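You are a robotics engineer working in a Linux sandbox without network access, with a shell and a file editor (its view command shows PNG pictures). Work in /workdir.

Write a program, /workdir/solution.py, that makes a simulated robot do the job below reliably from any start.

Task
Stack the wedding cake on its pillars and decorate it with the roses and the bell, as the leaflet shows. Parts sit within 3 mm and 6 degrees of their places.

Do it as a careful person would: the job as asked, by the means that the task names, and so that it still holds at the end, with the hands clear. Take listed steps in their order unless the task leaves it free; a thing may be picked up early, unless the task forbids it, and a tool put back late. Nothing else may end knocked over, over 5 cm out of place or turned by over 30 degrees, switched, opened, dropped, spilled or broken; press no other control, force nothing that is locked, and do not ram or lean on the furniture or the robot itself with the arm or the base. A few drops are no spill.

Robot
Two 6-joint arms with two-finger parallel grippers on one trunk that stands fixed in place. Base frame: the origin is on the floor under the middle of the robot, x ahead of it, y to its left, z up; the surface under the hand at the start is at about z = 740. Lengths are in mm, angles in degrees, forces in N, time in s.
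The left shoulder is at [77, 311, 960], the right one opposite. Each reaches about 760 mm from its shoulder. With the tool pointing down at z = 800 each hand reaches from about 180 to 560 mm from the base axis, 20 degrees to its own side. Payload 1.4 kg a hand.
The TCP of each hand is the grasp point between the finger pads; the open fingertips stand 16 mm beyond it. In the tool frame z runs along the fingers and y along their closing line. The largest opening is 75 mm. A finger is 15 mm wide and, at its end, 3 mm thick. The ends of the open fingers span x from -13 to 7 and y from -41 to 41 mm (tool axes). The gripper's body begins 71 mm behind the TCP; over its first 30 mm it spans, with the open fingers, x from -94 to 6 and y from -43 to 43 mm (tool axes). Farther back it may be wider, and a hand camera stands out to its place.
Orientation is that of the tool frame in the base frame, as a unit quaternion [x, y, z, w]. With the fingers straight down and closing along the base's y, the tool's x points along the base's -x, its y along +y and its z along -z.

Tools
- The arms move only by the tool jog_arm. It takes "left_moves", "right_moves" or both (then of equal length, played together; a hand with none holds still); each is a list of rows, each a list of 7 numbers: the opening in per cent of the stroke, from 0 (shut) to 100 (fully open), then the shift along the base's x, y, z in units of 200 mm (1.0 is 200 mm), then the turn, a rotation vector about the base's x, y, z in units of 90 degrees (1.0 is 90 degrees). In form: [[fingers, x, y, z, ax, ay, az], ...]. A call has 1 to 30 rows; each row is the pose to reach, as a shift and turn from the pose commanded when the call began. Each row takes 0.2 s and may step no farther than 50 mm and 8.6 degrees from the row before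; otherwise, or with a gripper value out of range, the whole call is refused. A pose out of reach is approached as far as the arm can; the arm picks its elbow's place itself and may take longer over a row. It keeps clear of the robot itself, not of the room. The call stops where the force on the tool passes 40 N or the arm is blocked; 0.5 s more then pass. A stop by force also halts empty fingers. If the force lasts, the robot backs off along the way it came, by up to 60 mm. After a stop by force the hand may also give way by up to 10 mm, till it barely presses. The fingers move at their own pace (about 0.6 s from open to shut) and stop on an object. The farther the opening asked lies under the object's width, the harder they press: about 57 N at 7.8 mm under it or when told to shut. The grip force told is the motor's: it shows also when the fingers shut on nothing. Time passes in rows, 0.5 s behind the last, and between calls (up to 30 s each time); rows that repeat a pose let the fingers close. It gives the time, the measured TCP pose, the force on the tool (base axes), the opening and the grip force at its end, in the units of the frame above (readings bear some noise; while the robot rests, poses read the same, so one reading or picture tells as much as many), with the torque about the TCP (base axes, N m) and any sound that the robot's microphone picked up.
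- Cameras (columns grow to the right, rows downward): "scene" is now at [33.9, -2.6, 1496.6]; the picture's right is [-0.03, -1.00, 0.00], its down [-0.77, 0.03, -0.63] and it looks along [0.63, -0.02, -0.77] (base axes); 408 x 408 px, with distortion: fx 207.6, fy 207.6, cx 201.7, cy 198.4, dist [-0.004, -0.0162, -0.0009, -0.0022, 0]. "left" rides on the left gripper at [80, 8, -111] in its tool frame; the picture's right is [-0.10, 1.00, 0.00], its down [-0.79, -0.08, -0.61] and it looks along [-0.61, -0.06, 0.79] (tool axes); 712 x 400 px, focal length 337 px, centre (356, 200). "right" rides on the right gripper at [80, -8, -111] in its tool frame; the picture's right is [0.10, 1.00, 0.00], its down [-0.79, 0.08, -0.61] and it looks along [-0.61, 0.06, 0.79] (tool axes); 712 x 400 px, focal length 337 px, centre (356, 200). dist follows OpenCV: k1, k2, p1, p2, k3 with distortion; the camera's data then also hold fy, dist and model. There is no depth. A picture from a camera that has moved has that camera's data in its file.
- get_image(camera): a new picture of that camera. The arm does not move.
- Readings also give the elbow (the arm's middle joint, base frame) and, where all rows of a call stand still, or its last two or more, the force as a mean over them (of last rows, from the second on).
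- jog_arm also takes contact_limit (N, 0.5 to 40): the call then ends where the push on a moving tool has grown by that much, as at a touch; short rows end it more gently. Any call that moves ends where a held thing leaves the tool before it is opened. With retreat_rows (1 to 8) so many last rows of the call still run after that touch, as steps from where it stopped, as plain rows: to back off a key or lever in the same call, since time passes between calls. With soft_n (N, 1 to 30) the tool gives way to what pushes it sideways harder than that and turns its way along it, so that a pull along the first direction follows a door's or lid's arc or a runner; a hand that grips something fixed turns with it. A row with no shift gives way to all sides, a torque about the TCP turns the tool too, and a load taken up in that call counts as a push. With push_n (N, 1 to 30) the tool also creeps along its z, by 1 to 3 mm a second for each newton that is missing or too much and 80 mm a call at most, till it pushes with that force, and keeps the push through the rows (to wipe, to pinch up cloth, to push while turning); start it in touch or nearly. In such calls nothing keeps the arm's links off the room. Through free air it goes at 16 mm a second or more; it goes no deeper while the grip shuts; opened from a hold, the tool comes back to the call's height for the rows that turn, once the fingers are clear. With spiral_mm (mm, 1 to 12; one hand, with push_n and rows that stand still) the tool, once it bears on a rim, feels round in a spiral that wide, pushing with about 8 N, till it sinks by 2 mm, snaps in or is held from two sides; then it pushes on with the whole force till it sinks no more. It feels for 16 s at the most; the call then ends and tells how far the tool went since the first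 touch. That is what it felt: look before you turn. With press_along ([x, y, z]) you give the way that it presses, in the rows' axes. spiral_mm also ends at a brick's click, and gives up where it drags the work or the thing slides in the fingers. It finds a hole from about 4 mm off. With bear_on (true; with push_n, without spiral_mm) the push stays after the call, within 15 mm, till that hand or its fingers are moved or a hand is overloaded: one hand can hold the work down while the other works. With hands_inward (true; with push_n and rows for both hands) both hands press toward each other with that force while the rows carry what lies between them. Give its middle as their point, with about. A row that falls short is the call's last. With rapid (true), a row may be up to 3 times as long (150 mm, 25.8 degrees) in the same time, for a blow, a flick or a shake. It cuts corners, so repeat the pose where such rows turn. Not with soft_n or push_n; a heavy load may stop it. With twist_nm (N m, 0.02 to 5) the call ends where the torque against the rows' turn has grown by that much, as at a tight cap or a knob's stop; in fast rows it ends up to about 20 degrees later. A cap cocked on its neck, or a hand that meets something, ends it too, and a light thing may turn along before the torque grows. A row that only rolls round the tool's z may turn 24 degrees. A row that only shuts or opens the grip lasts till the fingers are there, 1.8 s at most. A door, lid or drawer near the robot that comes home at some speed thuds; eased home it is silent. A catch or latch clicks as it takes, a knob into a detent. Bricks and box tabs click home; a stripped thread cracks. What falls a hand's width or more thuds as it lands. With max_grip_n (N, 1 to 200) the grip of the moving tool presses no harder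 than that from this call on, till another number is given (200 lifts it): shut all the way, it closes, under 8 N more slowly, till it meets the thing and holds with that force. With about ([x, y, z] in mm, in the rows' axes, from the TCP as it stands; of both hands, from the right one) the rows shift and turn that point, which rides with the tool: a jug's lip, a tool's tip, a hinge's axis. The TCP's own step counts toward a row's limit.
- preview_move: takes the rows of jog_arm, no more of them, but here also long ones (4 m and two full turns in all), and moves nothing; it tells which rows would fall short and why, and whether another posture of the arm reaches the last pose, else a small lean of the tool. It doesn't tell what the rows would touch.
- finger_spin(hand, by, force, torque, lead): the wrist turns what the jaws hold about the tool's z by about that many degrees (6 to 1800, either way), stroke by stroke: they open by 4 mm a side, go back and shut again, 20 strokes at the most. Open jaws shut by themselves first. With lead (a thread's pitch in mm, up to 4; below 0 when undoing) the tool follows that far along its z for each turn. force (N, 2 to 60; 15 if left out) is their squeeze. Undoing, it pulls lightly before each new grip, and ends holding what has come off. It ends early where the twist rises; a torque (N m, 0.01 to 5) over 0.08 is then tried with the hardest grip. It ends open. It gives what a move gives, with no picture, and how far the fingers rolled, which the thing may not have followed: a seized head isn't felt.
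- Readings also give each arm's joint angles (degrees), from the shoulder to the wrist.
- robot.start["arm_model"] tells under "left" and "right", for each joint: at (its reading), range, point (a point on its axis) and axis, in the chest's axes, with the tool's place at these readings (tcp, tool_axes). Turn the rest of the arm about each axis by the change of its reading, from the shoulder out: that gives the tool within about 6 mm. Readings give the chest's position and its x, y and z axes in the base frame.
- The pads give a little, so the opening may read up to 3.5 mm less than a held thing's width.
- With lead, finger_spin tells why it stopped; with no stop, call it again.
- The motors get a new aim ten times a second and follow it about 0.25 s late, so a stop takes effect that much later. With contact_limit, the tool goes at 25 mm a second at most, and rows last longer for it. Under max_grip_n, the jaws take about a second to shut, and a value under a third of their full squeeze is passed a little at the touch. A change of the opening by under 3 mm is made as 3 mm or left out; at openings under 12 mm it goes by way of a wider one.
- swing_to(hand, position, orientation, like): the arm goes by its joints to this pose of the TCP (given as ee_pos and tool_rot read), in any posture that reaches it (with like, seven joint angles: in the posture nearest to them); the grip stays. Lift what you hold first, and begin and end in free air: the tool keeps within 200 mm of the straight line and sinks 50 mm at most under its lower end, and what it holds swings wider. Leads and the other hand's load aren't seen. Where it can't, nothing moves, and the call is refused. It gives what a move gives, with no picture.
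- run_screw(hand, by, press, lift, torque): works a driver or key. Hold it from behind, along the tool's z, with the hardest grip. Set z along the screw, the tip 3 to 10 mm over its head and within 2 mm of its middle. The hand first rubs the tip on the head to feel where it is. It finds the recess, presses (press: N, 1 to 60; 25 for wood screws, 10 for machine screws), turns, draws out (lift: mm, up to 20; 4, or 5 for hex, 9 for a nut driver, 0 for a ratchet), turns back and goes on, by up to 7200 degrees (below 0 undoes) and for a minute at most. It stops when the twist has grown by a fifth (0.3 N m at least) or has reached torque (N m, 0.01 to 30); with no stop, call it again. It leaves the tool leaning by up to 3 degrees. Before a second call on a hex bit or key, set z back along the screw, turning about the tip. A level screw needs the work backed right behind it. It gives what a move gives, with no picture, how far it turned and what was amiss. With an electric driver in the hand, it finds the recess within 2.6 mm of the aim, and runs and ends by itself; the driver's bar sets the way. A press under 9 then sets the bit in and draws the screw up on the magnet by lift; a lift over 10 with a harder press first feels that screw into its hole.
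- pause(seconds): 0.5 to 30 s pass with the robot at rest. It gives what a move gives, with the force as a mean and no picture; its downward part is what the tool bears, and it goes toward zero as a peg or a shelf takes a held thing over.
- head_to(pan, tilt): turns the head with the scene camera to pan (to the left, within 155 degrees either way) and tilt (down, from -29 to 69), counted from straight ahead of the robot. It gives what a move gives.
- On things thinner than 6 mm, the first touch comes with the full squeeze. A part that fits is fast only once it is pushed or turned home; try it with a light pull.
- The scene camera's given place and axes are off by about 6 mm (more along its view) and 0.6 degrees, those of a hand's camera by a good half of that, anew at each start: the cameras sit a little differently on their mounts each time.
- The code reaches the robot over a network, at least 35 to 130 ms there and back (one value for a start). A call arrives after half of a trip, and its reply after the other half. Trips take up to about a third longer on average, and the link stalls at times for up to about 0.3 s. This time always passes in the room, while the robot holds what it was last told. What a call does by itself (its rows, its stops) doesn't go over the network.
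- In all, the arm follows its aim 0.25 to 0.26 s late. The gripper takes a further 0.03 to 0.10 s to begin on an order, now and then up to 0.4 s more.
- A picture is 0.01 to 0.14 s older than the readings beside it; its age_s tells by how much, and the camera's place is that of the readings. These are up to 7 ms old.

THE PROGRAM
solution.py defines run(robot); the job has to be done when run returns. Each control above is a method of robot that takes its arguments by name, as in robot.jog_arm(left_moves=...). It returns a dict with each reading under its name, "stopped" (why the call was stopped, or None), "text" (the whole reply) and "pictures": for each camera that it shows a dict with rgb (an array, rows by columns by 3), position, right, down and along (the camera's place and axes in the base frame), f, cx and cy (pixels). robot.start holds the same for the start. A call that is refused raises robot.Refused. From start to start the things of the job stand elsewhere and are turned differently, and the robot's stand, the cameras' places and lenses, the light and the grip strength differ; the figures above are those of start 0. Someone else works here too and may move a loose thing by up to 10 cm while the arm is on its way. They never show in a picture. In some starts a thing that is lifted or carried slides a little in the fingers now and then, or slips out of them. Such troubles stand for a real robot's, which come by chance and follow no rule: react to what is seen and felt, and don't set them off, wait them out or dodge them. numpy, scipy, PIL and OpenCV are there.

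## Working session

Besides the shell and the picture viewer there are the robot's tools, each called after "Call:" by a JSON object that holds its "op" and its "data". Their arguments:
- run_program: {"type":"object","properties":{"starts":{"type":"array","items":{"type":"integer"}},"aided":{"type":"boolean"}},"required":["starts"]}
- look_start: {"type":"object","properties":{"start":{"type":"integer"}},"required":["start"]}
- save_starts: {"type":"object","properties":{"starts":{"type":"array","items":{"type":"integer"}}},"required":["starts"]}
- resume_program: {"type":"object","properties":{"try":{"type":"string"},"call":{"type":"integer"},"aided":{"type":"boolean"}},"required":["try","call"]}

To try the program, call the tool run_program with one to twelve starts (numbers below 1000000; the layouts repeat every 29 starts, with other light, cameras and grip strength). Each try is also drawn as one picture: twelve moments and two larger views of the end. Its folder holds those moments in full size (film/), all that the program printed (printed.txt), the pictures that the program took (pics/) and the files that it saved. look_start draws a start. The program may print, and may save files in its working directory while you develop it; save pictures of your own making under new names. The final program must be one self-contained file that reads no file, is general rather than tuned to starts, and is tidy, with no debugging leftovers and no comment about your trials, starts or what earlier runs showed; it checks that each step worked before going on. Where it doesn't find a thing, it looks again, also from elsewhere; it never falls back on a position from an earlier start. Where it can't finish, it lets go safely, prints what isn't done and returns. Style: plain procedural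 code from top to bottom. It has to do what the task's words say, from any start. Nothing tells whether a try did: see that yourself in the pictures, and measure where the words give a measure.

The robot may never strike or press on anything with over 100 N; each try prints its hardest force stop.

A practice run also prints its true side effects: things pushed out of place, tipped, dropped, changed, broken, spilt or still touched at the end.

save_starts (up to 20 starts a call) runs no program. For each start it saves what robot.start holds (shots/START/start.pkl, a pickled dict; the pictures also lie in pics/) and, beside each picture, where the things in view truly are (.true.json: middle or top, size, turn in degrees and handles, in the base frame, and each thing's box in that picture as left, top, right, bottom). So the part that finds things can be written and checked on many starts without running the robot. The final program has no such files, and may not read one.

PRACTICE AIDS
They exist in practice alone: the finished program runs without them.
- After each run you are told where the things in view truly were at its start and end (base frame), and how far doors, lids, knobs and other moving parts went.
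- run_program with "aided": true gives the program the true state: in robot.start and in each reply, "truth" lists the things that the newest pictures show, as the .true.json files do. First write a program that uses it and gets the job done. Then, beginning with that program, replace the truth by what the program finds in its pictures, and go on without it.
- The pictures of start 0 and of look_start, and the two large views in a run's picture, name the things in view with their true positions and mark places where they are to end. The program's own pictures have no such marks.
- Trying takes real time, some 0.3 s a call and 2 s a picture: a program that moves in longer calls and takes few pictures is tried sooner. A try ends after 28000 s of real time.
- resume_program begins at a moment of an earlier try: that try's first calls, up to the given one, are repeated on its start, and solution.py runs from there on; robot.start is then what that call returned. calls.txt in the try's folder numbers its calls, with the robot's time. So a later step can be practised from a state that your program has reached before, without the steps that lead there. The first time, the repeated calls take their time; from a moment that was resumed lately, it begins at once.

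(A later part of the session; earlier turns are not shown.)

```bash
cd /workdir; ls; ls dev runs; wc -l dev/*.py; cat dev/mk.sh
```

```text
dev
pics
runs
shots
solution.py
start0
tmp
dev:
an_cal.py
an_cal2.py
an_n.py
an_ramp.py
an_tip.py
cal.py
core.py
dbg.py
geo.py
ld.py
lib0.py
lib1.py
main.py
mk.sh
mont.py
parts.py
peg.py
scene.py
tier.py
views.py
vis.py

runs:
002_start1
003_start0
004_start1
004_start2
004_start29
004_start3
004_start30
004_start4
004_start5
004_start6
004_start7
004_start8
005_start0
005_start29
006_start0
007_start0
008_start0
009_start0
010_start0
011_start0
012_start0
013_start0
014_start0
015_start0
016_start0
017_start0
018_start0
019_start0
020_start0
   67 dev/an_cal.py
   39 dev/an_cal2.py
   22 dev/an_n.py
   12 dev/an_ramp.py
   42 dev/an_tip.py
   49 dev/cal.py
  323 dev/core.py
   71 dev/dbg.py
   42 dev/geo.py
    6 dev/ld.py
   32 dev/lib0.py
   73 dev/lib1.py
   31 dev/main.py
   14 dev/mont.py
  148 dev/parts.py
  262 dev/peg.py
   53 dev/scene.py
    0 dev/tier.py
   15 dev/views.py
   43 dev/vis.py
 1344 total
#!/bin/bash
# mk.sh [run mark] < experiment
cd /workdir
cat ${PARTS:-dev/core.py dev/cal.py dev/parts.py dev/scene.py dev/peg.py dev/tier.py dev/main.py} dev/dbg.py > solution.py
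if [ -n "$1" ]; then python3 -c "
import pickle,base64,sys
m=pickle.load(open('/workdir/runs/$1/log.pkl','rb'))['marks']['$2']
print('STATE=%r'%base64.b64encode(pickle.dumps(m)))
print('resume at call',m['call'],file=sys.stderr)" >> solution.py; fi
cat >> solution.py
```

```bash
cd /workdir; cat dev/core.py
```

```text
import cv2
import numpy as np
from scipy.optimize import least_squares, minimize
from scipy.spatial.transform import Rotation

TABLE = 740.0
UP = np.array([0.0, 0.0, 1.0])
JOINTS = [0, 1, 3, 4, 5, 6]
FRICTION = np.radians([0.19, 0.34, 0.3, 0.28, 0.22, 0.2])
STIFFNESS = np.array([80.0, 80, 80, 10, 10, 10])
FINGER_TIP = np.array([5.8, 39.2, 14.6])
BOTTOM_TOP = 816.5
PILLAR_HOLES = [(32.5, 32.5), (32.5, -32.5), (-32.5, -32.5), (-32.5, 32.5)]
ROSE_HOLES = [(-80 * np.cos(a), 80 * np.sin(a)) for a in np.radians([80, 48, 16, -16, -48, -80])]
BOTTOM_HOLES = np.array([(x, y, 0.0) for x, y in PILLAR_HOLES + ROSE_HOLES])
MIDDLE_HOLES = np.array([(x * 21.2 / 32.5, y * 21.2 / 32.5, 0.0) for x, y in PILLAR_HOLES])


class Failed(Exception):
    """A step could not be done."""


def turn(vector):
    return cv2.Rodrigues(np.asarray(vector, float))[0]


def turn_of(matrix):
    return Rotation.from_matrix(matrix).as_rotvec()


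def spin(degrees):
    return turn([0, 0, np.radians(degrees)])


def tidy(matrix):
    u, _, vt = np.linalg.svd(matrix)
    return u @ vt


def attitude(heading, pitch, roll=0.0):
    """Tool axes: fingers down, swung forward by pitch, rolled about themselves, facing heading."""
    return spin(heading) @ turn([0, np.radians(180 - pitch), 0]) @ spin(roll)


def norm(vector):
    return float(np.linalg.norm(vector))


# ---------------------------------------------------------------- arm model

def new_arm(robot, side):
    model = robot.start["arm_model"][side]
    chest = np.array(robot.start["chest position"], float)
    axes = np.array(model["axis"])[JOINTS]
    s = 1 if side == "left" else -1
    arm = {
        "robot": robot, "side": side, "sign": s,
        "zero": np.radians(np.array(model["at"])[JOINTS]),
        "range": np.radians(np.array(model["range"])[JOINTS]),
        "points": np.array(model["point"])[JOINTS] + chest,
        "axes": axes / np.linalg.norm(axes, axis=1)[:, None],
        "tcp": np.array(model["tcp"]) + chest,
        "tool": tidy(np.array(model["tool_axes"]).T),
        "mount": np.array([80.5, 7.9 * s, -111.1]),
        "mount_axes": tidy(np.array([[-0.0975 * s, -0.787, -0.609], [0.995, -0.0768 * s, -0.0597 * s], [0, -0.612, 0.791]])),
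        "lens": np.array([80.5, 7.9 * s, -111.1]),
        "errors": np.r_[np.zeros(6), 0, 0.05, 0, 0.45, 0.6, 0.4, np.zeros(3)],
        "opening": 75.0, "sag": np.zeros(6), "white": np.ones(3, np.float32),
    }
    take_reading(arm, robot.start)
    arm["aim"] = arm["read"]
    return arm


def take_reading(arm, reply):
    side = arm["side"]
    arm["read"] = (np.array(reply[side + "_ee_pos"], float), Rotation.from_quat(reply[side + "_tool_rot"]).as_matrix())
    arm["q"] = np.radians(np.array(reply[side + "_joint angles"])[JOINTS])
    arm["width"] = reply[side + "_width"]
    arm["force"] = np.array(reply[side + "_force"], float)


def chain(arm, q):
    """Tool place and axes, and each joint's axis and point, at joint angles q."""
    rot, shift, axes, points = np.eye(3), np.zeros(3), [], []
    for axis, point, angle in zip(arm["axes"], arm["points"], q - arm["zero"]):
        axes.append(rot @ axis)
        points.append(rot @ point + shift)
        step = turn(axis * angle)
        shift = rot @ (point - step @ point) + shift
        rot = rot @ step
    return rot @ arm["tcp"] + shift, rot @ arm["tool"], np.array(axes), np.array(points)


def solve(arm, place, rot, start=None, margin=2.5):
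    """Joint angles for a tool pose, or None where it is out of reach."""
    q = (arm["q"] if start is None else start).copy()
    low, high = arm["range"][:, 0] + np.radians(margin), arm["range"][:, 1] - np.radians(margin)
    for _ in range(50):
        p, r, axes, points = chain(arm, q)
        miss = np.r_[place - p, 200 * turn_of(rot @ r.T)]
        if norm(miss) < 0.05:
            return q
        jac = np.vstack([np.cross(axes, p - points).T, 200 * axes.T])
        step = np.linalg.solve(jac.T @ jac + 25 * np.eye(6), jac.T @ miss)
        q = np.clip(q + step * min(1, 0.4 / np.abs(step).max()), low, high)
    return None


def error_terms(arm, q):
    """How the joints' offsets and their flex under gravity shift and turn the tool."""
    p, r, axes, points = chain(arm, q)
    masses = [(1.5, (points[1] + points[2]) / 2), (1.0, (points[2] + points[3]) / 2),
              (0.45, points[4]), (0.4, points[5]), (0.75, p + r @ [-35, 0, -95])]
    torque = np.array([sum(axes[i] @ np.cross(at - points[i], -0.00981 * kg * UP) for kg, at in masses[max(i - 1, 0):])
                       for i in range(6)])
    jac = np.radians(np.vstack([np.cross(axes, p - points).T, axes.T]))
    return np.hstack([jac, jac * torque])


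def true_pose(arm, read=None, terms=None, errors=None):
    place, rot = arm["read"] if read is None else read
    terms = error_terms(arm, arm["q"]) if terms is None else terms
    off = terms @ (arm["errors"] if errors is None else errors)[:12]
    return place + off[:3], turn(off[3:]) @ rot


def to_reading(arm, place, rot):
    """The reading, and its joint angles, at which the tool truly has this pose."""
    q = solve(arm, place, rot, margin=0)
    if q is None:
        return None
    off = error_terms(arm, q) @ arm["errors"][:12]
    place, rot = place - off[:3], turn(-off[3:]) @ rot
    q = solve(arm, place, rot, q)
    return None if q is None else (place, rot, q)


# ---------------------------------------------------------------- moving

def play_together(arms, paths, **options):
    """Send each tool through its poses, one a row. Returns why they stopped, or None."""
    for first in range(0, len(paths[0]), 30):
        parts = [path[first:first + 30] for path in paths]
        moves = {}
        for arm, part in zip(arms, parts):
            place, rot = arm["aim"]
            rows = [[arm["opening"] / 0.75, *((p - place) / 200), *(turn_of(r @ rot.T) / (np.pi / 2))] for p, r in part]
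            moves[arm["side"] + "_moves"] = np.array(rows).tolist()
        reply = arms[0]["robot"].jog_arm(**moves, **options)
        for arm, part in zip(arms, parts):
            take_reading(arm, reply)
            arm["aim"] = part[-1]
        if reply["stopped"] or any(norm(arm["aim"][0] - arm["read"][0]) > 40 for arm in arms):
            for arm in arms:
                arm["aim"] = arm["read"]
            return reply["stopped"] or "fell short"
    return None


def play(arm, poses, **options):
    return play_together([arm], [poses], **options)


def line(start, end, step):
    (p0, r0), (p1, r1) = start, end
    swing = turn_of(r1 @ r0.T)
    count = int(max(1, np.ceil(norm(p1 - p0) / step), np.ceil(np.degrees(norm(swing)) / min(7, step / 2))))
    return [(p0 + (p1 - p0) * k / count, turn(swing * k / count) @ r0) for k in range(1, count + 1)]


def travel(arm, place, rot, step=40.0):
    """Move by the joints to a true pose, keeping to the height of the higher end for most of the way."""
    goal = to_reading(arm, np.asarray(place, float), rot)
    if goal is None:
        raise Failed("the %s arm cannot reach %s" % (arm["side"], np.round(place)))
    start = solve(arm, *arm["read"], margin=-5)
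    ends = arm["read"][0][2], goal[0][2]
    poses, last = [], arm["aim"]
    for share in np.linspace(0, 1, 81)[1:]:
        q = start + (goal[2] - start) * share
        p, r = chain(arm, q)[:2]
        height = min(ends) + abs(ends[1] - ends[0]) * min(1, 3 * (share if ends[0] < ends[1] else 1 - share))
        lift = next((lift for lift in np.arange(height - p[2], 0, -8) if solve(arm, p + lift * UP, r, q) is not None), 0)
        p = p + lift * UP
        if share == 1 or norm(p - last[0]) > step * min(1, 0.3 + 3 * share, 3.3 - 3 * share) or np.degrees(norm(turn_of(r @ last[1].T))) > 5.5:
            poses += line(last, (p, r), 48)
            last = (p, r)
    return play(arm, poses + poses[-1:])


def guided(arm, poses, load=None):
    """Aims that bring the tool through true poses in spite of the joints' friction and of a load (force, point in the tool)."""
    start = solve(arm, *arm["read"], margin=-5)
    last, aims = start, []
    for place, rot in poses:
        goal = to_reading(arm, place, rot)
        if goal is None:
            raise Failed("the %s arm cannot reach %s" % (arm["side"], np.round(place)))
        q = goal[2]
        lead = arm["sag"] + FRICTION * np.clip((q - last) / np.radians(0.02) + (q - start) / np.radians(5), -1, 1)
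        if load is not None:
            _, _, axes, points = chain(arm, q)
            lead += np.cross(axes, place + rot @ load[1] - points) @ load[0] / 1000 / STIFFNESS
        last = q
        aims += line(aims[-1] if aims else arm["aim"], chain(arm, q + lead)[:2], 45)
    return aims + aims[-1:]


def glide(arm, *stops, step=12.0, load=None):
    """Straight, exact moves through true poses. Returns what is left of the way."""
    poses = [true_pose(arm)]
    for stop in stops:
        poses += line(poses[-1], stop, step)
    stopped = play(arm, guided(arm, poses[1:], load))
    if load is None and not stopped:
        short = to_reading(arm, *stops[-1])[2] - solve(arm, *arm["read"], margin=-5)
        arm["sag"] = np.clip(arm["sag"] + 0.6 * short, -2 * FRICTION, 2 * FRICTION)
    return stops[-1][0] - true_pose(arm)[0]


def set_fingers(arm, opening, rows=3, **options):
    arm["opening"] = opening
    return play(arm, [arm["aim"]] * rows, **options)


# ---------------------------------------------------------------- cameras

def look(arm):
    """A picture of the hand's camera with the true poses of tool and camera."""
    picture = arm["robot"].get_image(camera=arm["side"])["pictures"][arm["side"]]
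    rot = tidy(np.c_[picture["right"], picture["down"], picture["along"]]) @ arm["mount_axes"].T
    view = {"rgb": picture["rgb"].astype(np.float32), "f": picture["f"], "white": arm["white"],
            "middle": np.array([picture["cx"], picture["cy"]]) - 0.5,
            "read": (picture["position"] - rot @ arm["mount"], rot), "terms": error_terms(arm, arm["q"])}
    return placed(arm, view, arm["errors"])


def placed(arm, view, errors):
    place, rot = true_pose(arm, view["read"], view["terms"], errors)
    return dict(view, tool=(place, rot), at=place + rot @ arm["lens"], axes=rot @ arm["mount_axes"] @ turn(np.radians(errors[12:])))


def project(view, points):
    local = (np.asarray(points, float) - view["at"]) @ view["axes"]
    return local[..., :2] / local[..., 2:] * view["f"] + view["middle"]


def rays(view, pixels):
    flat = (np.asarray(pixels, float) - view["middle"]) / view["f"]
    return np.concatenate([flat, np.ones_like(flat[..., :1])], axis=-1) @ view["axes"].T


def on_level(view, pixels, height):
    ray = rays(view, pixels)
    return view["at"] + ray * (height - view["at"][2]) / ray[..., 2:]


def dark_spots(view):
    """Middles of small dark spots on an even, bright ground."""
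    grey = view["rgb"].mean(2)
    ground = cv2.morphologyEx(cv2.GaussianBlur(grey, (0, 0), 1), cv2.MORPH_CLOSE, np.ones((33, 33)))
    count, labels, boxes, _ = cv2.connectedComponentsWithStats((grey < 0.72 * ground).astype(np.uint8))
    spots = []
    for i in range(1, count):
        x, y, w, h, area = boxes[i]
        if area < max(10, 0.55 * w * h) or max(w, h) > 32 or min(x, y) < 5 or x + w + 5 > grey.shape[1] or y + h + 5 > grey.shape[0]:
            continue
        window = np.s_[y - 5:y + h + 5, x - 5:x + w + 5]
        spot = (labels[window] == i).astype(np.uint8)
        ring = grey[window][cv2.dilate(spot, np.ones((9, 9))) > cv2.dilate(spot, np.ones((5, 5)))]
        if ring.mean() < 110 or ring.std() > 0.06 * ring.mean():
            continue
        weight = np.clip((0.85 - grey[window] / ring.mean()) / 0.25, 0, 1) * cv2.dilate(spot, np.ones((5, 5)))
        moments = cv2.moments(weight.astype(np.float32))
        if moments["m00"] > 6:
            spots.append((x - 5 + moments["m10"] / moments["m00"], y - 5 + moments["m01"] / moments["m00"]))
    return np.array(spots).reshape(-1, 2)


def match(found, pattern, near, yaw, reach, swing, slack=3.5):
    """Pair found points (x, y) with a rigid pattern lying near the given place and yaw. Returns the pairs' indices."""
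    found, pattern = found[:, 0] + 1j * found[:, 1], pattern[:, 0] + 1j * pattern[:, 1]
    expected = np.exp(1j * np.radians(yaw))
    guesses = [(i, a, expected) for i in range(len(found)) for a in range(len(pattern))]
    guesses += [(i, a, (found[j] - found[i]) / (pattern[b] - pattern[a])) for i, a, _ in guesses
                for j in range(i) for b in range(len(pattern)) if b != a]
    best, best_score = np.zeros((2, 0), int), 0
    for i, a, factor in guesses:
        middle = found[i] - factor * pattern[a]
        away, turned = abs(middle - complex(*near[:2])), abs(np.angle(factor / expected, deg=True))
        if abs(abs(factor) - 1) > 0.1 or away > reach or turned > swing:
            continue
        gaps = np.abs(found[:, None] - middle - factor * pattern)
        score = np.clip(1.5 - gaps.min(0) / slack, 0, 1).sum() - 0.2 * (away / reach + turned / swing)
        if score > best_score:
            paired = np.nonzero(gaps.min(0) < 1.5 * slack)[0]
            best, best_score = np.array([gaps.argmin(0)[paired], paired]), score
    return best


def finger_tips(bright):
    """Where the tips of the two open fingers show in a picture."""
    tips = []
    for left in (215, 395):
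        window = bright[115:235, left:left + 105]
        _, labels = cv2.connectedComponents((window < np.percentile(window[-25:], 25) + 30).astype(np.uint8))
        rows, columns = np.nonzero(labels == np.bincount(labels[-1][labels[-1] > 0]).argmax())
        y, x = rows.min() + 115, int(round(columns[rows <= rows.min() + 1].mean())) + left
        patch = bright[y - 6:y + 12, x - 12:x + 13]
        level = (np.median(patch[:4]) + np.median(patch[10:14, 11:14])) / 2
        rows, columns = np.nonzero(cv2.resize(patch, None, fx=8, fy=8, interpolation=cv2.INTER_CUBIC) < level)
        tips.append(((columns[:1024].mean() + 0.5) / 8 + x - 12.5, (rows[:1024].mean() + 0.5) / 8 + y - 6.5))
    return np.array(tips)


def find_lens(arm, views):
    """The camera's place on the gripper, from where it sees the open fingertips."""
    tips = finger_tips(np.median([view["rgb"].max(2) for view in views], axis=0))
    lines = rays(dict(views[0], axes=arm["mount_axes"]), tips)
    across = [np.eye(3) - np.outer(ray, ray) / (ray @ ray) for ray in lines]
    ends = [FINGER_TIP * [1, -1, 1], FINGER_TIP]
    arm["lens"] = np.linalg.solve(across[0] + across[1], across[0] @ ends[0] + across[1] @ ends[1])
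```

```bash
cd /workdir; cat dev/cal.py dev/parts.py
```

```text
def calibrate(arms, cake, yaw):
    """Fit both arms' errors to pictures of the bottom tier's holes. Returns the tier's place and yaw."""
    sightings = []
    for arm in arms:
        s, views, whites = arm["sign"], [], []
        set_fingers(arm, 75, rows=1)
        for x, y, z, heading, pitch in [(-20, 90, 950, -70, 15), (-30, 80, 885, -65, 30), (-50, 30, 920, -30, 10), (-60, 0, 880, 0, 18), (-80, 30, 910, 15, 5)]:
            place = np.array([cake[0] + x, cake[1] + s * y, z])
            pitch = next(p for p in range(pitch, 60, 4) if to_reading(arm, place, attitude(s * heading, p)))
            travel(arm, place, attitude(s * heading, pitch))
            views.append(look(arm))
        travel(arm, [300, s * 330, 980], attitude(0, 10))
        find_lens(arm, views)
        for view in views:
            view = placed(arm, view, arm["errors"])
            spots = dark_spots(view)
            seen, holes = match(on_level(view, spots, BOTTOM_TOP), BOTTOM_HOLES, cake, yaw, 45, 60)
            if len(seen) >= 4:
                sightings.append((arms.index(arm), view, spots[seen], holes))
                around = cv2.blur(view["rgb"], (5, 5))[tuple(np.clip(spots[seen] + [18, 0], 0, [711, 399]).astype(int).T[::-1])]
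                whites += list(around / around[:, 1:2])
        if sum(sighting[0] == arms.index(arm) for sighting in sightings) < 4:
            print("few", [(s[0], len(s[3])) for s in sightings])
            return None
        arm["white"] = np.median(whites, axis=0).astype(np.float32)
    prior = np.r_[arms[0]["errors"], arms[1]["errors"], cake[:2], yaw]
    spread = np.r_[np.tile(np.r_[[0.6, 1, 1, 1, 1, 2], 0.01, 0.04, 0.05, 0.2, 0.4, 0.4, [0.3] * 3], 2), 15, 15, 30]
    play_spread = np.r_[0.7, 0.7, 0.3, np.radians([0.1, 0.1, 0.25])]

    def misfit(x):
        values = prior + x[:33] * spread
        holes = BOTTOM_HOLES @ spin(values[32]).T + [values[30], values[31], BOTTOM_TOP]
        parts = [x]
        for (k, view, spots, which), loose in zip(sightings, x[33:].reshape(-1, 6) * play_spread):
            view = placed(arms[k], view, values[15 * k:15 * k + 15])
            view = dict(view, at=view["at"] + loose[:3], axes=turn(loose[3:]) @ view["axes"])
            parts.append((project(view, holes[which]) - spots).ravel() / 0.3)
        return np.concatenate(parts)

    fit = least_squares(misfit, np.zeros(33 + 6 * len(sightings)), loss="soft_l1", f_scale=2, max_nfev=15)
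    values = prior + fit.x[:33] * spread
    if fit.cost > 100:
        print("bad", fit.cost)
        return None
    arms[0]["errors"], arms[1]["errors"] = values[:15], values[15:30]
    print("cal", [(s[0], len(s[3])) for s in sightings], fit.cost, values[30:], "\n", values[:15], arms[0]["lens"], "\n", values[15:30], arms[1]["lens"])
    return np.array([values[30], values[31], BOTTOM_TOP]), values[32]


# ---------------------------------------------------------------- round parts in pictures

def pillar_profile(spike, height):
    return [(-spike, 1.0), (7 - spike, 3.6), (0, 3.6), (0, 9.4), (3, 9.4), (3, 7), (height - 15, 7), (height - 15, 9.4), (height, 9.4)]


ROSE_PROFILE = [(-22, 0.5), (-18, 2.1), (0, 2.1), (0, 7), (8, 10.8), (17, 13.4), (21, 9)]
BELL_PROFILE = [(-22, 0.5), (-18, 2.1), (0, 2.1), (0, 16.5), (3, 16), (10, 12.2), (22, 10.4), (28, 8), (31, 3), (33, 3), (36, 4.2), (39, 2)]
GOLD = (0.25, -1.2, 1.1)
WOOD = (0.3, -0.55, 0.55)
PILLAR = {"colour": None, "rack": 790, "width": 18.5, "pad": 0, "force": 20}
ROSE = {"profile": ROSE_PROFILE, "rings": (), "rack": 770, "width": 27, "hold": 17, "pad": 3, "force": 12}
PARTS = {
    "tall pillar": dict(PILLAR, profile=pillar_profile(44, 50), rings=(3.0, 35.3), hold=41),
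    "short pillar": dict(PILLAR, profile=pillar_profile(33, 30), rings=(3.0, 15.3), hold=22),
    "red rose": dict(ROSE, colour=(1.3, 0, 0.9)),
    "pink rose": dict(ROSE, colour=(0.55, 0.2, 0.5)),
    "yellow rose": dict(ROSE, colour=(0.1, -1.4, 0.8)),
    "bell": dict(ROSE, profile=BELL_PROFILE, colour=(0.3, -1.4, 0.8), width=23, hold=19, pad=10, force=20),
}


def likeness(view, colour):
    """How well each pixel fits a colour (redness, blueness, spread), or white if none is given."""
    rgb = view["rgb"] / view["white"]
    if colour is None:
        return np.clip((3 * rgb[..., 2] - 2 * rgb[..., 1]) / 170, -0.2, 1.3)
    logs = np.log(cv2.GaussianBlur(rgb, (0, 0), 0.7) + 8)
    redness, blueness = np.minimum(logs[..., 0] - logs[..., 1], 1.3), np.maximum(logs[..., 2] - logs[..., 1], -1.4)
    near = 1 - np.hypot(redness - colour[0], blueness - colour[1]) / colour[2]
    return np.clip(1.5 * near, 0, 1) * np.clip((rgb.max(2) - 45) / 50, 0, 1)


def edges(image, blur=4):
    return cv2.GaussianBlur(image, (0, 0), 0.7) - cv2.GaussianBlur(image, (0, 0), blur)


def outline(view, part, seat, axis):
    """Polygons in the picture that cover the part's stem, its body and its gold rings."""
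    side = np.cross(axis, view["at"] - seat)
    side /= norm(side)
    angles = np.linspace(0, 2 * np.pi, 24, endpoint=False)
    circle = np.outer(np.cos(angles), side) + np.outer(np.sin(angles), np.cross(side, axis))
    count = len(part["profile"])
    sizes = np.array(part["profile"] + [(height + edge, 9.6) for height in part["rings"] for edge in (0.9, -0.9)], float)
    circles = project(view, seat + sizes[:, :1, None] * axis + sizes[:, 1:, None] * circle).astype(np.float32)
    hulls = [cv2.convexHull(np.vstack(circles[k:k + 2]))[:, 0] for k in range(count - 1)]
    rings = [np.vstack([circles[k, :13], circles[k + 1, 12::-1]]) for k in range(count, len(circles), 2)]
    return {"stem": hulls[:2], "body": hulls[3:], "rings": rings}


def stencil(filled, cut, corner, size):
    canvas = np.zeros((size[1] * 4, size[0] * 4), np.uint8)
    for polygons, value in ((filled, 255), (cut, 0)):
        for polygon in polygons:
            cv2.fillPoly(canvas, [np.round((polygon - corner + 0.375) * 64).astype(np.int32)], value, shift=4)
    return cv2.resize(canvas, tuple(size), interpolation=cv2.INTER_AREA).astype(np.float32) / 255


def frame(polygons, margin):
    points = np.vstack(polygons)
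    corner = np.floor(points.min(0)).astype(int) - margin
    return corner, np.ceil(points.max(0)).astype(int) + margin - corner


def crop(image, corner, size):
    return cv2.warpAffine(image, np.float32([[1, 0, -corner[0]], [0, 1, -corner[1]]]), tuple(size), flags=cv2.INTER_NEAREST)


def slide(marks, filled, cut, reach, blur):
    """How well a stencil fits a picture's marks at each shift up to reach (pixels)."""
    corner, size = frame(filled, 3 * blur)
    shape = stencil(filled, cut, corner, size)
    piece = crop(marks, corner - reach, size + 2 * reach)
    scores = [cv2.matchTemplate(layer, shape, cv2.TM_CCORR) for layer in cv2.split(piece)]
    return (scores[0] if len(scores) == 1 else np.linalg.norm(scores, axis=0)) / (shape * edges(shape, blur)).sum()


def peak(scores):
    _, score, _, (x, y) = cv2.minMaxLoc(cv2.resize(scores, None, fx=8, fy=8, interpolation=cv2.INTER_CUBIC))
    return score, (np.array([x, y]) + 0.5) / 8 - len(scores) / 2


def marks_of(view, colour, blur):
    """A picture's edges in one colour, worked out once."""
    key = ("marks", colour, blur)
    if key not in view:
        view[key] = edges(likeness(view, colour), blur)
    return view[key]


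def features(view, part, seat, axis, reach):
    """Heights along the part of what shows best on it, each with its scores for shifts up to reach."""
    shape = outline(view, part, seat, axis)
    if part["rings"]:
        return [(height, slide(marks_of(view, GOLD, 2), [ring], [], reach, 2)) for height, ring in zip(part["rings"], shape["rings"])]
    return [(part["profile"][-1][0] / 2, slide(marks_of(view, part["colour"], 4), shape["body"], [], reach, 4))]


def find_standing(view, part, seat, reach):
    """Look for an upright part within reach (mm) of a place. Returns how well it shows, and its place."""
    middle = UP * part["profile"][-1][0] / 2
    for distance in (reach, 3):
        pixels = int(distance * view["f"] / norm(seat - view["at"])) + 2
        scores = np.mean([cv2.dilate(found, np.ones((3, 1))) if part["rings"] else found for _, found in features(view, part, seat, UP, pixels)], axis=0)
        if part["rings"]:
            scores += 0.4 * slide(marks_of(view, None, 4), outline(view, part, seat, UP)["body"], [], pixels, 4)
        score, step = peak(scores)
        seat = on_level(view, project(view, seat + middle) + step, seat[2] + middle[2]) - middle
    return score, seat


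def find_held(view, part, grip):
    """Fit the part's seat and axis in the tool's frame, starting from grip. Returns how well it shows, and the new grip."""
    place, rot = view["tool"]
    tip = part["profile"][0][0]

    def posed(x):
        swing = turn(np.radians([x[3], x[4], 0]))
        return swing @ grip[0] + x[:3], swing @ grip[1]

    def pixel(x, height):
        seat, axis = posed(x)
        return project(view, place + rot @ (seat + height * axis))

    def fitted(x, seen):
        return least_squares(lambda x: np.r_[np.ravel([(pixel(x, h) - at) / 0.4 for h, at in seen]), x / [2.5, 1.5, 2.5, 2, 2]], x).x

    x = np.zeros(5)
    found = features(view, part, place + rot @ grip[0], rot @ grip[1], 28)
    _, step = peak(sum(cv2.GaussianBlur(cv2.dilate(scores, np.ones((9 if part["rings"] else 1, 1))), (0, 0), 1) for _, scores in found))
    x = fitted(x, [(height, pixel(x, height) + step) for height, _ in found])
    for reach in (7, 3):
        seat, axis = posed(x)
        peaks = [(height, *peak(scores)) for height, scores in features(view, part, place + rot @ seat, rot @ axis, reach)]
        seen = [(height, pixel(x, height) + step) for height, _, step in peaks]
        x = fitted(x, seen)
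    seat, axis = posed(x)
    shape = outline(view, part, place + rot @ seat, rot @ axis)
    corner, size = np.round(pixel(x, tip)).astype(int) - [11, 6], np.array([23, 22 if part["rings"] else 14])
    piece = crop(view["rgb"][..., 2], corner - 5, size + 10)
    fit, step = peak(np.abs(cv2.matchTemplate(piece, cv2.GaussianBlur(stencil(shape["stem"], [], corner, size), (0, 0), 0.8), cv2.TM_CCOEFF_NORMED)))
    view["tipfit"] = (round(fit, 2), step)
    if fit > 0.87 and np.abs(step).max() < 4.8:
        x = fitted(x, seen + [(tip, pixel(x, tip) + step)])
    return min(score for _, score, _ in peaks), posed(x)
```

```bash
cd /workdir; cat dev/scene.py dev/main.py dev/dbg.py
```

```text
# ---------------------------------------------------------------- the table from the head

TIER_SHAPES = {"bottom": (118, 100, 76.5), "middle": (72, 60, 66), "top": (42, 30, 56)}


def head_view(picture):
    """The head's picture, freed of distortion and balanced on the white of the cake."""
    lens = np.array([[picture["f"], 0, picture["cx"] - 0.5], [0, picture.get("fy", picture["f"]), picture["cy"] - 0.5], [0, 0, 1]])
    plain = np.array([[2 * picture["f"], 0, 400], [0, 2 * picture["f"], 400], [0, 0, 1]])
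    rgb = cv2.remap(picture["rgb"], *cv2.initUndistortRectifyMap(lens, np.array(picture.get("dist", [0.0] * 5)), None, plain, (800, 800), cv2.CV_32FC1), cv2.INTER_CUBIC)
    view = {"rgb": rgb.astype(np.float32), "f": 2 * picture["f"], "middle": np.array([400.0, 400.0]), "at": np.array(picture["position"], float),
            "axes": tidy(np.c_[picture["right"], picture["down"], picture["along"]])}
    view["ground"] = on_level(view, np.dstack(np.meshgrid(np.arange(800), np.arange(800))), TABLE + 30)
    x, y = view["ground"][..., 0], view["ground"][..., 1]
    middle = view["rgb"][(x > 280) & (x < 560) & (np.abs(y) < 300)]
    view["white"] = np.median(middle[middle.min(1) > np.percentile(middle.min(1), 88)], axis=0) / 230
    view["table"] = (x > 230) & (x < 780) & (np.abs(y) < 560)
    return view


def find_tiers(view, names):
    """Places (x, y) of the named tiers that stand on the table, the larger first."""
    pale = (view["rgb"] / view["white"]).min(2)
    ground = np.median(pale[view["table"]])
    white, found = np.clip((pale - ground) / (205 - ground), 0, 1), {}
    for name in names:
        plate, cake, height = TIER_SHAPES[name]
        part = {"profile": [(0, 1)] * 3 + [(8, plate), (12, plate), (12, cake), (height, cake)], "rings": ()}
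        marks, best = edges(white, 8), (0, None)
        for x, y in np.mgrid[300:601:100, -400:401:100].reshape(2, -1).T:
            seat = np.array([x, y, TABLE])
            for reach in (35, 5):
                score, step = peak(slide(marks, outline(view, part, seat, UP)["body"], [], reach, 8))
                seat = on_level(view, project(view, seat + 25 * UP) + step, TABLE + 25) - 25 * UP
            if score > best[0] and 220 < seat[0] < 640:
                best = (score, seat)
        if best[0] < 0.3:
            continue
        found[name] = best[1][:2]
        white *= 1 - cv2.dilate(stencil(outline(view, part, best[1], UP)["body"], [], np.zeros(2), (800, 800)), np.ones((5, 5)))
    return found


def find_rack(view, sign):
    """Points (x, y) of the wooden rack on one side of the table, or None."""
    wood = ((likeness(view, WOOD) > 0.5) & view["table"] & (sign * view["ground"][..., 1] > 0)).astype(np.uint8)
    wood = cv2.morphologyEx(cv2.morphologyEx(wood, cv2.MORPH_OPEN, np.ones((3, 3))), cv2.MORPH_CLOSE, np.ones((9, 9)))
    count, labels, boxes, _ = cv2.connectedComponentsWithStats(wood)
    if count < 2 or boxes[1:, 4].max() < 500:
        return None
    return view["ground"][labels == 1 + boxes[1:, 4].argmax()][:, :2]


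# ---------------------------------------------------------------- the job

ROSE_ORDER = ["yellow rose", "pink rose", "red rose", "red rose", "pink rose", "yellow rose"]


def new_tier(name, place, yaw, holes):
    return {"top": np.array([place[0], place[1], TABLE + TIER_SHAPES[name][2]]), "yaw": yaw, "holes": holes, "filled": {}}


def prepare(robot):
    left, right = new_arm(robot, "left"), new_arm(robot, "right")
    robot.head_to(pan=0, tilt=55)
    park(right)
    park(left)
    for _ in range(4):
        places = find_tiers(head_view(robot.get_image(camera="scene")["pictures"]["scene"]), TIER_SHAPES)
        fitted = calibrate([right, left], places["bottom"], 0) if len(places) == 3 else None
        if fitted:
            break
    else:
        raise Failed("the cake was not found")
    off = fitted[0][:2] - places["bottom"]
    tiers = {"bottom": new_tier("bottom", *fitted, BOTTOM_HOLES), "middle": new_tier("middle", places["middle"] + off, 0, MIDDLE_HOLES),
             "top": new_tier("top", places["top"] + off, 0, np.zeros((1, 3)))}
    return left, right, {"tiers": tiers, "stock": {"left": [], "right": []}}


def far_first(arm, tier, holes):
    return sorted(holes, key=lambda k: -norm(hole_of(tier, k) - arm["points"][0]))


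# ======== dev logging
import sys, pickle, base64, copy
np.set_printoptions(suppress=True, linewidth=200, precision=2)
LOG = []
CALLS = [0]
MARKS = {}
NOTE = ['']
class Counted:
    def __init__(s, robot): s.r = robot; s.start = robot.start
    def __getattr__(s, n):
        if n == 'Refused': return s.r.Refused
        def f(**k):
            out = getattr(s.r, n)(**k)
            CALLS[0] += 1
            return out
        return f
_look, _play = look, play_together
def look(arm, tag=None):
    v = _look(arm)
    LOG.append(dict(kind='view', call=CALLS[0], side=arm['side'], tag=tag or sys._getframe(1).f_code.co_name, width=arm['width'], lens=arm['lens'].copy(), view=dict(v, rgb=v['rgb'].astype(np.uint8)), note=NOTE[0]))
    return v
def play_together(arms, paths, **o):
    r = _play(arms, paths, **o)
    for arm, poses in zip(arms, paths):
        LOG.append(dict(kind='play', call=CALLS[0], side=arm['side'], aim=poses[-1], read=arm['read'], q=arm['q'], force=arm['force'], width=arm['width'], stop=r, true=true_pose(arm)))
    if r: print('STOP', r)
    return r
_glide = glide
def glide(arm, *stops, step=12.0, load=None):
    place, rot = stops[-1]
    q0 = solve(arm, *arm['read'], margin=-5); sag = arm['sag']
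    r = _glide(arm, *stops, step=step, load=load)
    LOG.append(dict(kind='glide', side=arm['side'], q0=q0, goal=to_reading(arm, place, rot)[2], cmd=solve(arm, *arm['aim'], margin=-5), q=solve(arm, *arm['read'], margin=-5), sag=sag, left=r, load=load, step=step, terms=error_terms(arm, arm['q'])))
    return r
def mark(name, L, R, **state):
    play(L, [L['aim']])
    MARKS[name] = copy.deepcopy(dict(call=CALLS[0], L=dict(L, robot=None), R=dict(R, robot=None), state=state))
    print('MARK', name, CALLS[0])
def restore(robot):
    m = pickle.loads(base64.b64decode(STATE))
    m['L']['robot'] = m['R']['robot'] = robot
    CALLS[0] = m['call']
    for a in (m['L'], m['R']): a.setdefault('sag', np.zeros(6)); a.setdefault('white', np.float32([1.03,1,0.95] if a['sign']>0 else [1.06,1,0.97]))
    return m['L'], m['R'], m['state']
def save(**k):
    pickle.dump(dict(log=LOG, marks=MARKS, **k), open('log.pkl', 'wb'))
def show(arm, t=''):
    p, r = true_pose(arm)
    print(t, arm['side'], 'true', p.round(1), 'lag', (arm['read'][0] - arm['aim'][0]).round(1), np.degrees(turn_of(arm['read'][1] @ arm['aim'][1].T)).round(1), 'F', arm['force'], 'w', arm['width'], 'q', np.degrees(arm['q']).round())
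def truth(robot, camera='scene'):
    return robot.get_image(camera=camera).get('truth')
def thing(robot, name, camera='scene'):
    r = [t for t in truth(robot, camera) if t['name'] == name]
    return r[0] if r else None
def dev_start(robot):
    L, R = new_arm(robot, 'left'), new_arm(robot, 'right')
    travel(R, [300, -400, 980], attitude(0, 10))
    for _ in range(3):
        t = thing(robot, 'bottom tier')
        r = calibrate([R, L], np.array(t['centre'][:2]), t['yaw'] + 90)
        if r: return L, R, r[0], r[1]
def tr(arm, p, a, tag=None):
    try:
        travel(arm, p, a); show(arm)
        if tag: return look(arm, tag)
    except Failed as e: print(e)
def run(robot):
    try: experiment(Counted(robot))
    finally: save()
```

```bash
cd /workdir; cat dev/peg.py
```

```text
# ---------------------------------------------------------------- keeping clear

def hand_points(arm, opening):
    """Balls (x, y, z, radius) in the tool's frame that stand for fingers, gripper and camera."""
    balls = [(x, side * (opening / 2 + thick), z, 0) for z in (15, 5, -5, -20, -35, -52) for side in (1, -1)
             for x in np.linspace(-4.6 - 0.7 * (15.6 - z), 5.6, 4) for thick in (0, 3 + 0.32 * (15.6 - z))]
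    balls += [(x, y, z, 0) for x in (-94, -70, -44, -20, 6) for y in (-43, -20, 0, 20, 43) for z in (-71, -101)]
    balls += [(x, y, -72, 0) for x in (-55, -25, 6) for y in (-63, 63)]
    balls += [(-44, 0, z, 35) for z in (-110, -140, -170)] + [(88, 8 * arm["sign"], -120, 24), (45, 0, -130, 10)]
    return np.array(balls, float)


def gap(balls, posts):
    """The least distance from balls (x, y, z, radius) to upright posts (x, y, radius, top)."""
    posts = np.array(posts, float)[:, None]
    beside = np.hypot(balls[:, 0] - posts[..., 0], balls[:, 1] - posts[..., 1]) - posts[..., 2]
    above = balls[:, 2] - posts[..., 3]
    return (np.hypot(np.maximum(beside, 0), np.maximum(above, 0)) + np.minimum(np.maximum(beside, above), 0) - balls[:, 3]).min()


def room(arm, place, rot, opening, posts):
    """How far hand and forearm keep from the posts and the robot's shoulders at a pose, or None if it is out of reach."""
    s = arm["sign"]
    goal = next(filter(None, (to_reading(dict(arm, q=np.radians(q)), place, rot) for q in ([0, 45, 100, 20, 90, 0], [-30 * s, 45, 120, 20, 60, -90 * s]))), None)
    if goal is None:
        return None
    _, _, axes, points = chain(arm, goal[2])
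    hand = hand_points(arm, opening)
    balls = np.vstack([np.c_[place + hand[:, :3] @ rot.T, hand[:, 3]], np.r_[points[4] + 15 * axes[4], 42],
                       np.c_[np.linspace(points[3], points[2], 6), [40] * 6]])
    shoulders = np.hypot(np.maximum(balls[:, 0] - 165, 0), np.maximum(np.abs(balls[:, 2] - 827) - 29, 0)) - balls[:, 3]
    return min(gap(balls, posts), shoulders.min())


def bearing(arm, place):
    return np.degrees(np.arctan2(*(place[:2] - arm["points"][0][:2])[::-1]))


def best_attitude(arm, target, height, pad, pitch, opening, posts, reaches):
    """Of the ways to hold the pads at a height over a target, the one with most room. Returns that room and the tool's axes.

    The target has to stay in the camera's sight, and the hand has to reach each (back, up) of reaches from there.
    """
    best = (-np.inf, None)
    for offset in (0, 15, -15, 30, -30, 45, -45, 60, -60):
        heading = bearing(arm, target) + offset
        rot = attitude(heading, pitch)
        place = target + height * UP - pad * rot[:, 2]
        free = room(arm, place, rot, opening, posts)
        if free is None or any(room(arm, place + spin(heading) @ [-back, 0, up], rot, opening, posts) is None for back, up in reaches):
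            continue
        sight = np.c_[np.linspace(target, place + rot @ arm["lens"], 20)[3:], np.zeros(17)]
        free = min(free, gap(sight, posts), 8) - abs(offset) / 30
        if free > best[0]:
            best = (free, rot)
        if best[0] >= 8 - abs(offset) / 30:
            break
    return best


def hole_of(tier, k):
    return tier["top"] + spin(tier["yaw"]) @ tier["holes"][k]


def posts_of(world):
    """Everything that stands on the table, as upright posts (x, y, radius, top)."""
    posts = []
    for name, tier in world["tiers"].items():
        plate, cake, height = TIER_SHAPES[name]
        x, y, top = tier["top"]
        posts += [(x, y, cake, top), (x, y, plate, top - height + (7 if name == "bottom" else 16))]
        posts += [(*hole_of(tier, k)[:2], PARTS[part]["width"] / 2 + 1, top + PARTS[part]["profile"][-1][0]) for k, part in tier["filled"].items()]
    for part, seat in world["stock"]["left"] + world["stock"]["right"]:
        posts += [(*seat[:2], 35, seat[2]), (*seat[:2], PARTS[part]["width"] / 2 + 1, seat[2] + PARTS[part]["profile"][-1][0])]
    return posts


# ---------------------------------------------------------------- planting pillars, roses and the bell

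def find_holes(view, tier, reach, swing=8):
    """Fit a tier's place and yaw to the empty holes that a picture shows. Returns those holes' numbers."""
    empty = np.array([k for k in range(len(tier["holes"])) if k not in tier["filled"]], int)
    spots = dark_spots(view)
    seen, which = match(on_level(view, spots, tier["top"][2]), tier["holes"][empty], tier["top"], tier["yaw"], reach, swing)

    def misfit(x):
        holes = tier["holes"][empty[which]] @ spin(tier["yaw"] + x[3]).T + tier["top"] + x[:3]
        return np.r_[(project(view, holes) - spots[seen]).ravel() / 0.4, x / [reach, reach, 1.5, swing / 8]]

    if len(seen) >= (1 if reach < 25 else 3):
        x = least_squares(misfit, np.zeros(4)).x
        tier["top"], tier["yaw"] = tier["top"] + x[:3], tier["yaw"] + x[3]
        return list(empty[which])
    return []


def park(arm):
    travel(arm, [290, arm["sign"] * 380, 1010], attitude(0, 10))


def take_stock(arm, world, names):
    """Look over the rack on the arm's side and list the parts that stand in it."""
    park(arm)
    rack = find_rack(head_view(arm["robot"].get_image(camera="scene")["pictures"]["scene"]), arm["sign"])
    if rack is None:
        raise Failed("the rack on the %s is not to be seen" % arm["side"])
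    level = PARTS[names[0]]["rack"]
    (x, y), sides, angle = cv2.minAreaRect(rack.astype(np.float32))
    middle = np.array([x, y, level])
    heading = bearing(arm, middle)
    for pitch in range(20, 56, 5):
        rot = attitude(heading, pitch)
        place = middle - rot @ (arm["lens"] + arm["mount_axes"] @ [0, -85, 270])
        place[2] = max(place[2], level + 95)
        if (room(arm, place, rot, 75, posts_of(world)) or 0) > 15:
            break
    arm["opening"] = 75
    travel(arm, place, rot)
    view, found = look(arm), []
    along = spin(angle if sides[0] > sides[1] else angle + 90)
    for name in names:
        for offset in np.mgrid[-105:106:30, -45:46:30, :1].reshape(3, -1).T:
            found.append((*find_standing(view, PARTS[name], middle + along @ offset, 16), name))
    stock = []
    for score, seat, name in sorted(found, key=lambda item: -item[0]):
        centre = project(view, seat + UP * PARTS[name]["profile"][-1][0] / 2)
        if score > 0.25 and all(norm(seat - other) > 30 and norm(centre - at) > 22 for _, other, at, _ in stock):
            stock.append((name, seat, centre, score))
    print("stock", [(n[:5], s[:2].round().tolist(), round(c, 2)) for n, s, _, c in stock])
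    world["stock"][arm["side"]] = [item[:2] for item in stock]


def plan_planting(arm, world, name, seat, tier, k):
    """The height at which to grip a part, and the tool's axes for taking and for planting it."""
    part, posts, best = PARTS[name], posts_of(world), (-np.inf,)
    stem, top = -part["profile"][0][0], part["profile"][-1][0]
    others = [post for post in posts if norm(post[:2] - seat[:2]) > 1]
    for pitch in range(24, 58, 3):
        rot = attitude(0, pitch)
        camera = {"at": rot @ (arm["lens"] - part["pad"] * UP), "axes": rot @ arm["mount_axes"], "f": 337, "middle": np.array([356, 200])}
        hold = next((hold for hold in range(part["hold"], 18, -2) if project(camera, -(hold + stem) * UP)[1] > 26), min(part["hold"], 19))
        taking = best_attitude(arm, seat, hold, part["pad"], pitch, part["width"] + 22, others, [(-6, stem + 16), (40, stem + top + 14)])
        planting = best_attitude(arm, hole_of(tier, k), hold, part["pad"], pitch, part["width"] + 10, posts, [(-8, stem + 20), (15, stem + hover_height(tier))])
        free = min(taking[0], planting[0])
        if free > best[0] + 0.5:
            best = (free, hold, taking[1], planting[1])
        if free > 5:
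            break
    if best[0] < 0:
        raise Failed("there is no way to bring the %s to its place" % name)
    print("plan", name, k, "room %.1f hold %d pitch %d" % (best[0], best[1], np.degrees(np.arccos(-best[2][2, 2])).round()))
    return best[1:]


def hover_height(tier):
    return 14 + max([PARTS[name]["profile"][-1][0] for name in tier["filled"].values()] + [20])


def holding(arm, part):
    return abs(arm["width"] - part["width"]) < 6


def take(arm, part, seat, hold, rot):
    """Draw a part out of its rack. Returns its seat and axis in the tool's frame, or None."""
    stem, top = -part["profile"][0][0], part["profile"][-1][0]
    back = -np.cross(rot[:, 1], UP)

    def pose(offset):
        return seat + hold * UP - part["pad"] * rot[:, 2] + offset, rot

    above = (top - hold + 30) * UP
    arm["opening"] = part["width"] + 22
    travel(arm, *pose(above + 25 * UP + 45 * back))
    for offset, reach in ((above + 35 * back, 18), (above - 12 * UP + 8 * back, 8)):
        glide(arm, pose(offset), step=20)
        score, seat = find_standing(look(arm), part, seat, reach)
        print("  stand %.2f" % score, seat)
        if score < 0.22:
            glide(arm, pose(above + 25 * UP + 45 * back), step=20)
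            return None
    glide(arm, pose(above - 16 * UP), pose(0))
    set_fingers(arm, 0, rows=7, max_grip_n=part["force"])
    place, axes = true_pose(arm)
    grip = (axes.T @ (seat - place) * [1, 0, 1], axes.T @ UP)
    if not holding(arm, part):
        set_fingers(arm, part["width"] + 22)
        glide(arm, pose(above), pose(above + 25 * UP + 45 * back), step=20)
        return None
    glide(arm, (place + (stem + 12) * UP, axes), (place + (stem + top + 12) * UP + 42 * back, axes))
    print("  took", arm["width"], grip[0])
    return grip


def plant(arm, part, grip, tier, k, rot):
    """Bring the held part's tip into a hole, lower it and let go. Returns whether it went in."""
    stem, top = -part["profile"][0][0], part["profile"][-1][0]
    side, free = arm["sign"] * rot[:, 1], (np.zeros(3), np.zeros(3))

    def pose(offset):
        axes = turn(np.cross(rot @ grip[1], UP)) @ rot
        return hole_of(tier, k) + offset - axes @ (grip[0] - stem * grip[1]), axes

    ray = rot @ (grip[0] - stem * grip[1] - arm["lens"])
    ray /= norm(ray)
    high = hover_height(tier)
    hover = ray / ray[2] * high + 20 * side
    travel(arm, *pose(hover))
    for attempt in range(4):
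        for stops, reach in (([hover], 20), ([(high * UP - 16 * ray * [1, 1, 0]), 13 * side - 16 * ray], 8)):
            if attempt or reach < 20:
                glide(arm, *map(pose, stops), step=15)
            view = look(arm)
            score, grip = find_held(view, part, grip)
            seen = find_holes(view, tier, reach)
            print("  held %.2f" % score, grip[0], grip[1] * 57.3, view["tipfit"], "holes", len(seen), k in seen, hole_of(tier, k))
            if not holding(arm, part) or score < 0.12 or not seen:
                return False
        for _ in range(3):
            left = glide(arm, pose(-7 * ray), step=6)
            if norm(left - ray * (left @ ray)) < 0.7:
                break
        probe = glide(arm, pose(6 * ray), step=2.5, load=free)
        drift = ((6 - 1) * ray - probe) * [1, 1, 0]
        entry = glide(arm, pose(drift - 15 * UP), step=4, load=free)
        print("  start", left, "tries", _ + 1, "probe", probe, "entry", entry)
        if entry[2] > -6:
            rest = glide(arm, pose(drift - entry * [1, 1, 0] - (stem - 1) * UP), step=6, load=free)
            print("  rest", rest)
            glide(arm, true_pose(arm), load=free)
            set_fingers(arm, part["width"] + 10, rows=4)
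            place, axes = true_pose(arm)
            lift = max(high, top + 14) + 16 - (place[2] - tier["top"][2])
            glide(arm, (place + lift * UP, axes), (place + (lift + 10) * UP + 20 * ray / ray[2] * [1, 1, 0], axes), step=15)
            return True
        glide(arm, pose(high * UP), load=free)
    return False


def decorate(arm, world, name, tier, k):
    """Take a part from its rack and plant it in a tier's hole."""
    part = PARTS[name]
    for _ in range(3):
        stock = world["stock"][arm["side"]]
        if name not in [item[0] for item in stock]:
            take_stock(arm, world, [other for other in PARTS if PARTS[other]["rack"] == part["rack"]])
            continue
        seat = min((seat for other, seat in stock if other == name), key=lambda seat: norm(seat - arm["points"][0]) * (1 if k > 1 else -1))
        hold, taking, planting = plan_planting(arm, world, name, seat, tier, k)
        grip = take(arm, part, seat, hold, taking)
        world["stock"][arm["side"]] = [item for item in stock if item[1] is not seat and grip]
        if grip:
            if not plant(arm, part, grip, tier, k, planting):
                raise Failed("the %s did not go in" % name)
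            view = look(arm)
            find_holes(view, tier, 8)
            score, seat = find_standing(view, part, hole_of(tier, k), 10)
            print("  check %.2f" % score, seat - hole_of(tier, k))
            tier["filled"][k] = name
            return
    raise Failed("no %s could be taken" % name)
```

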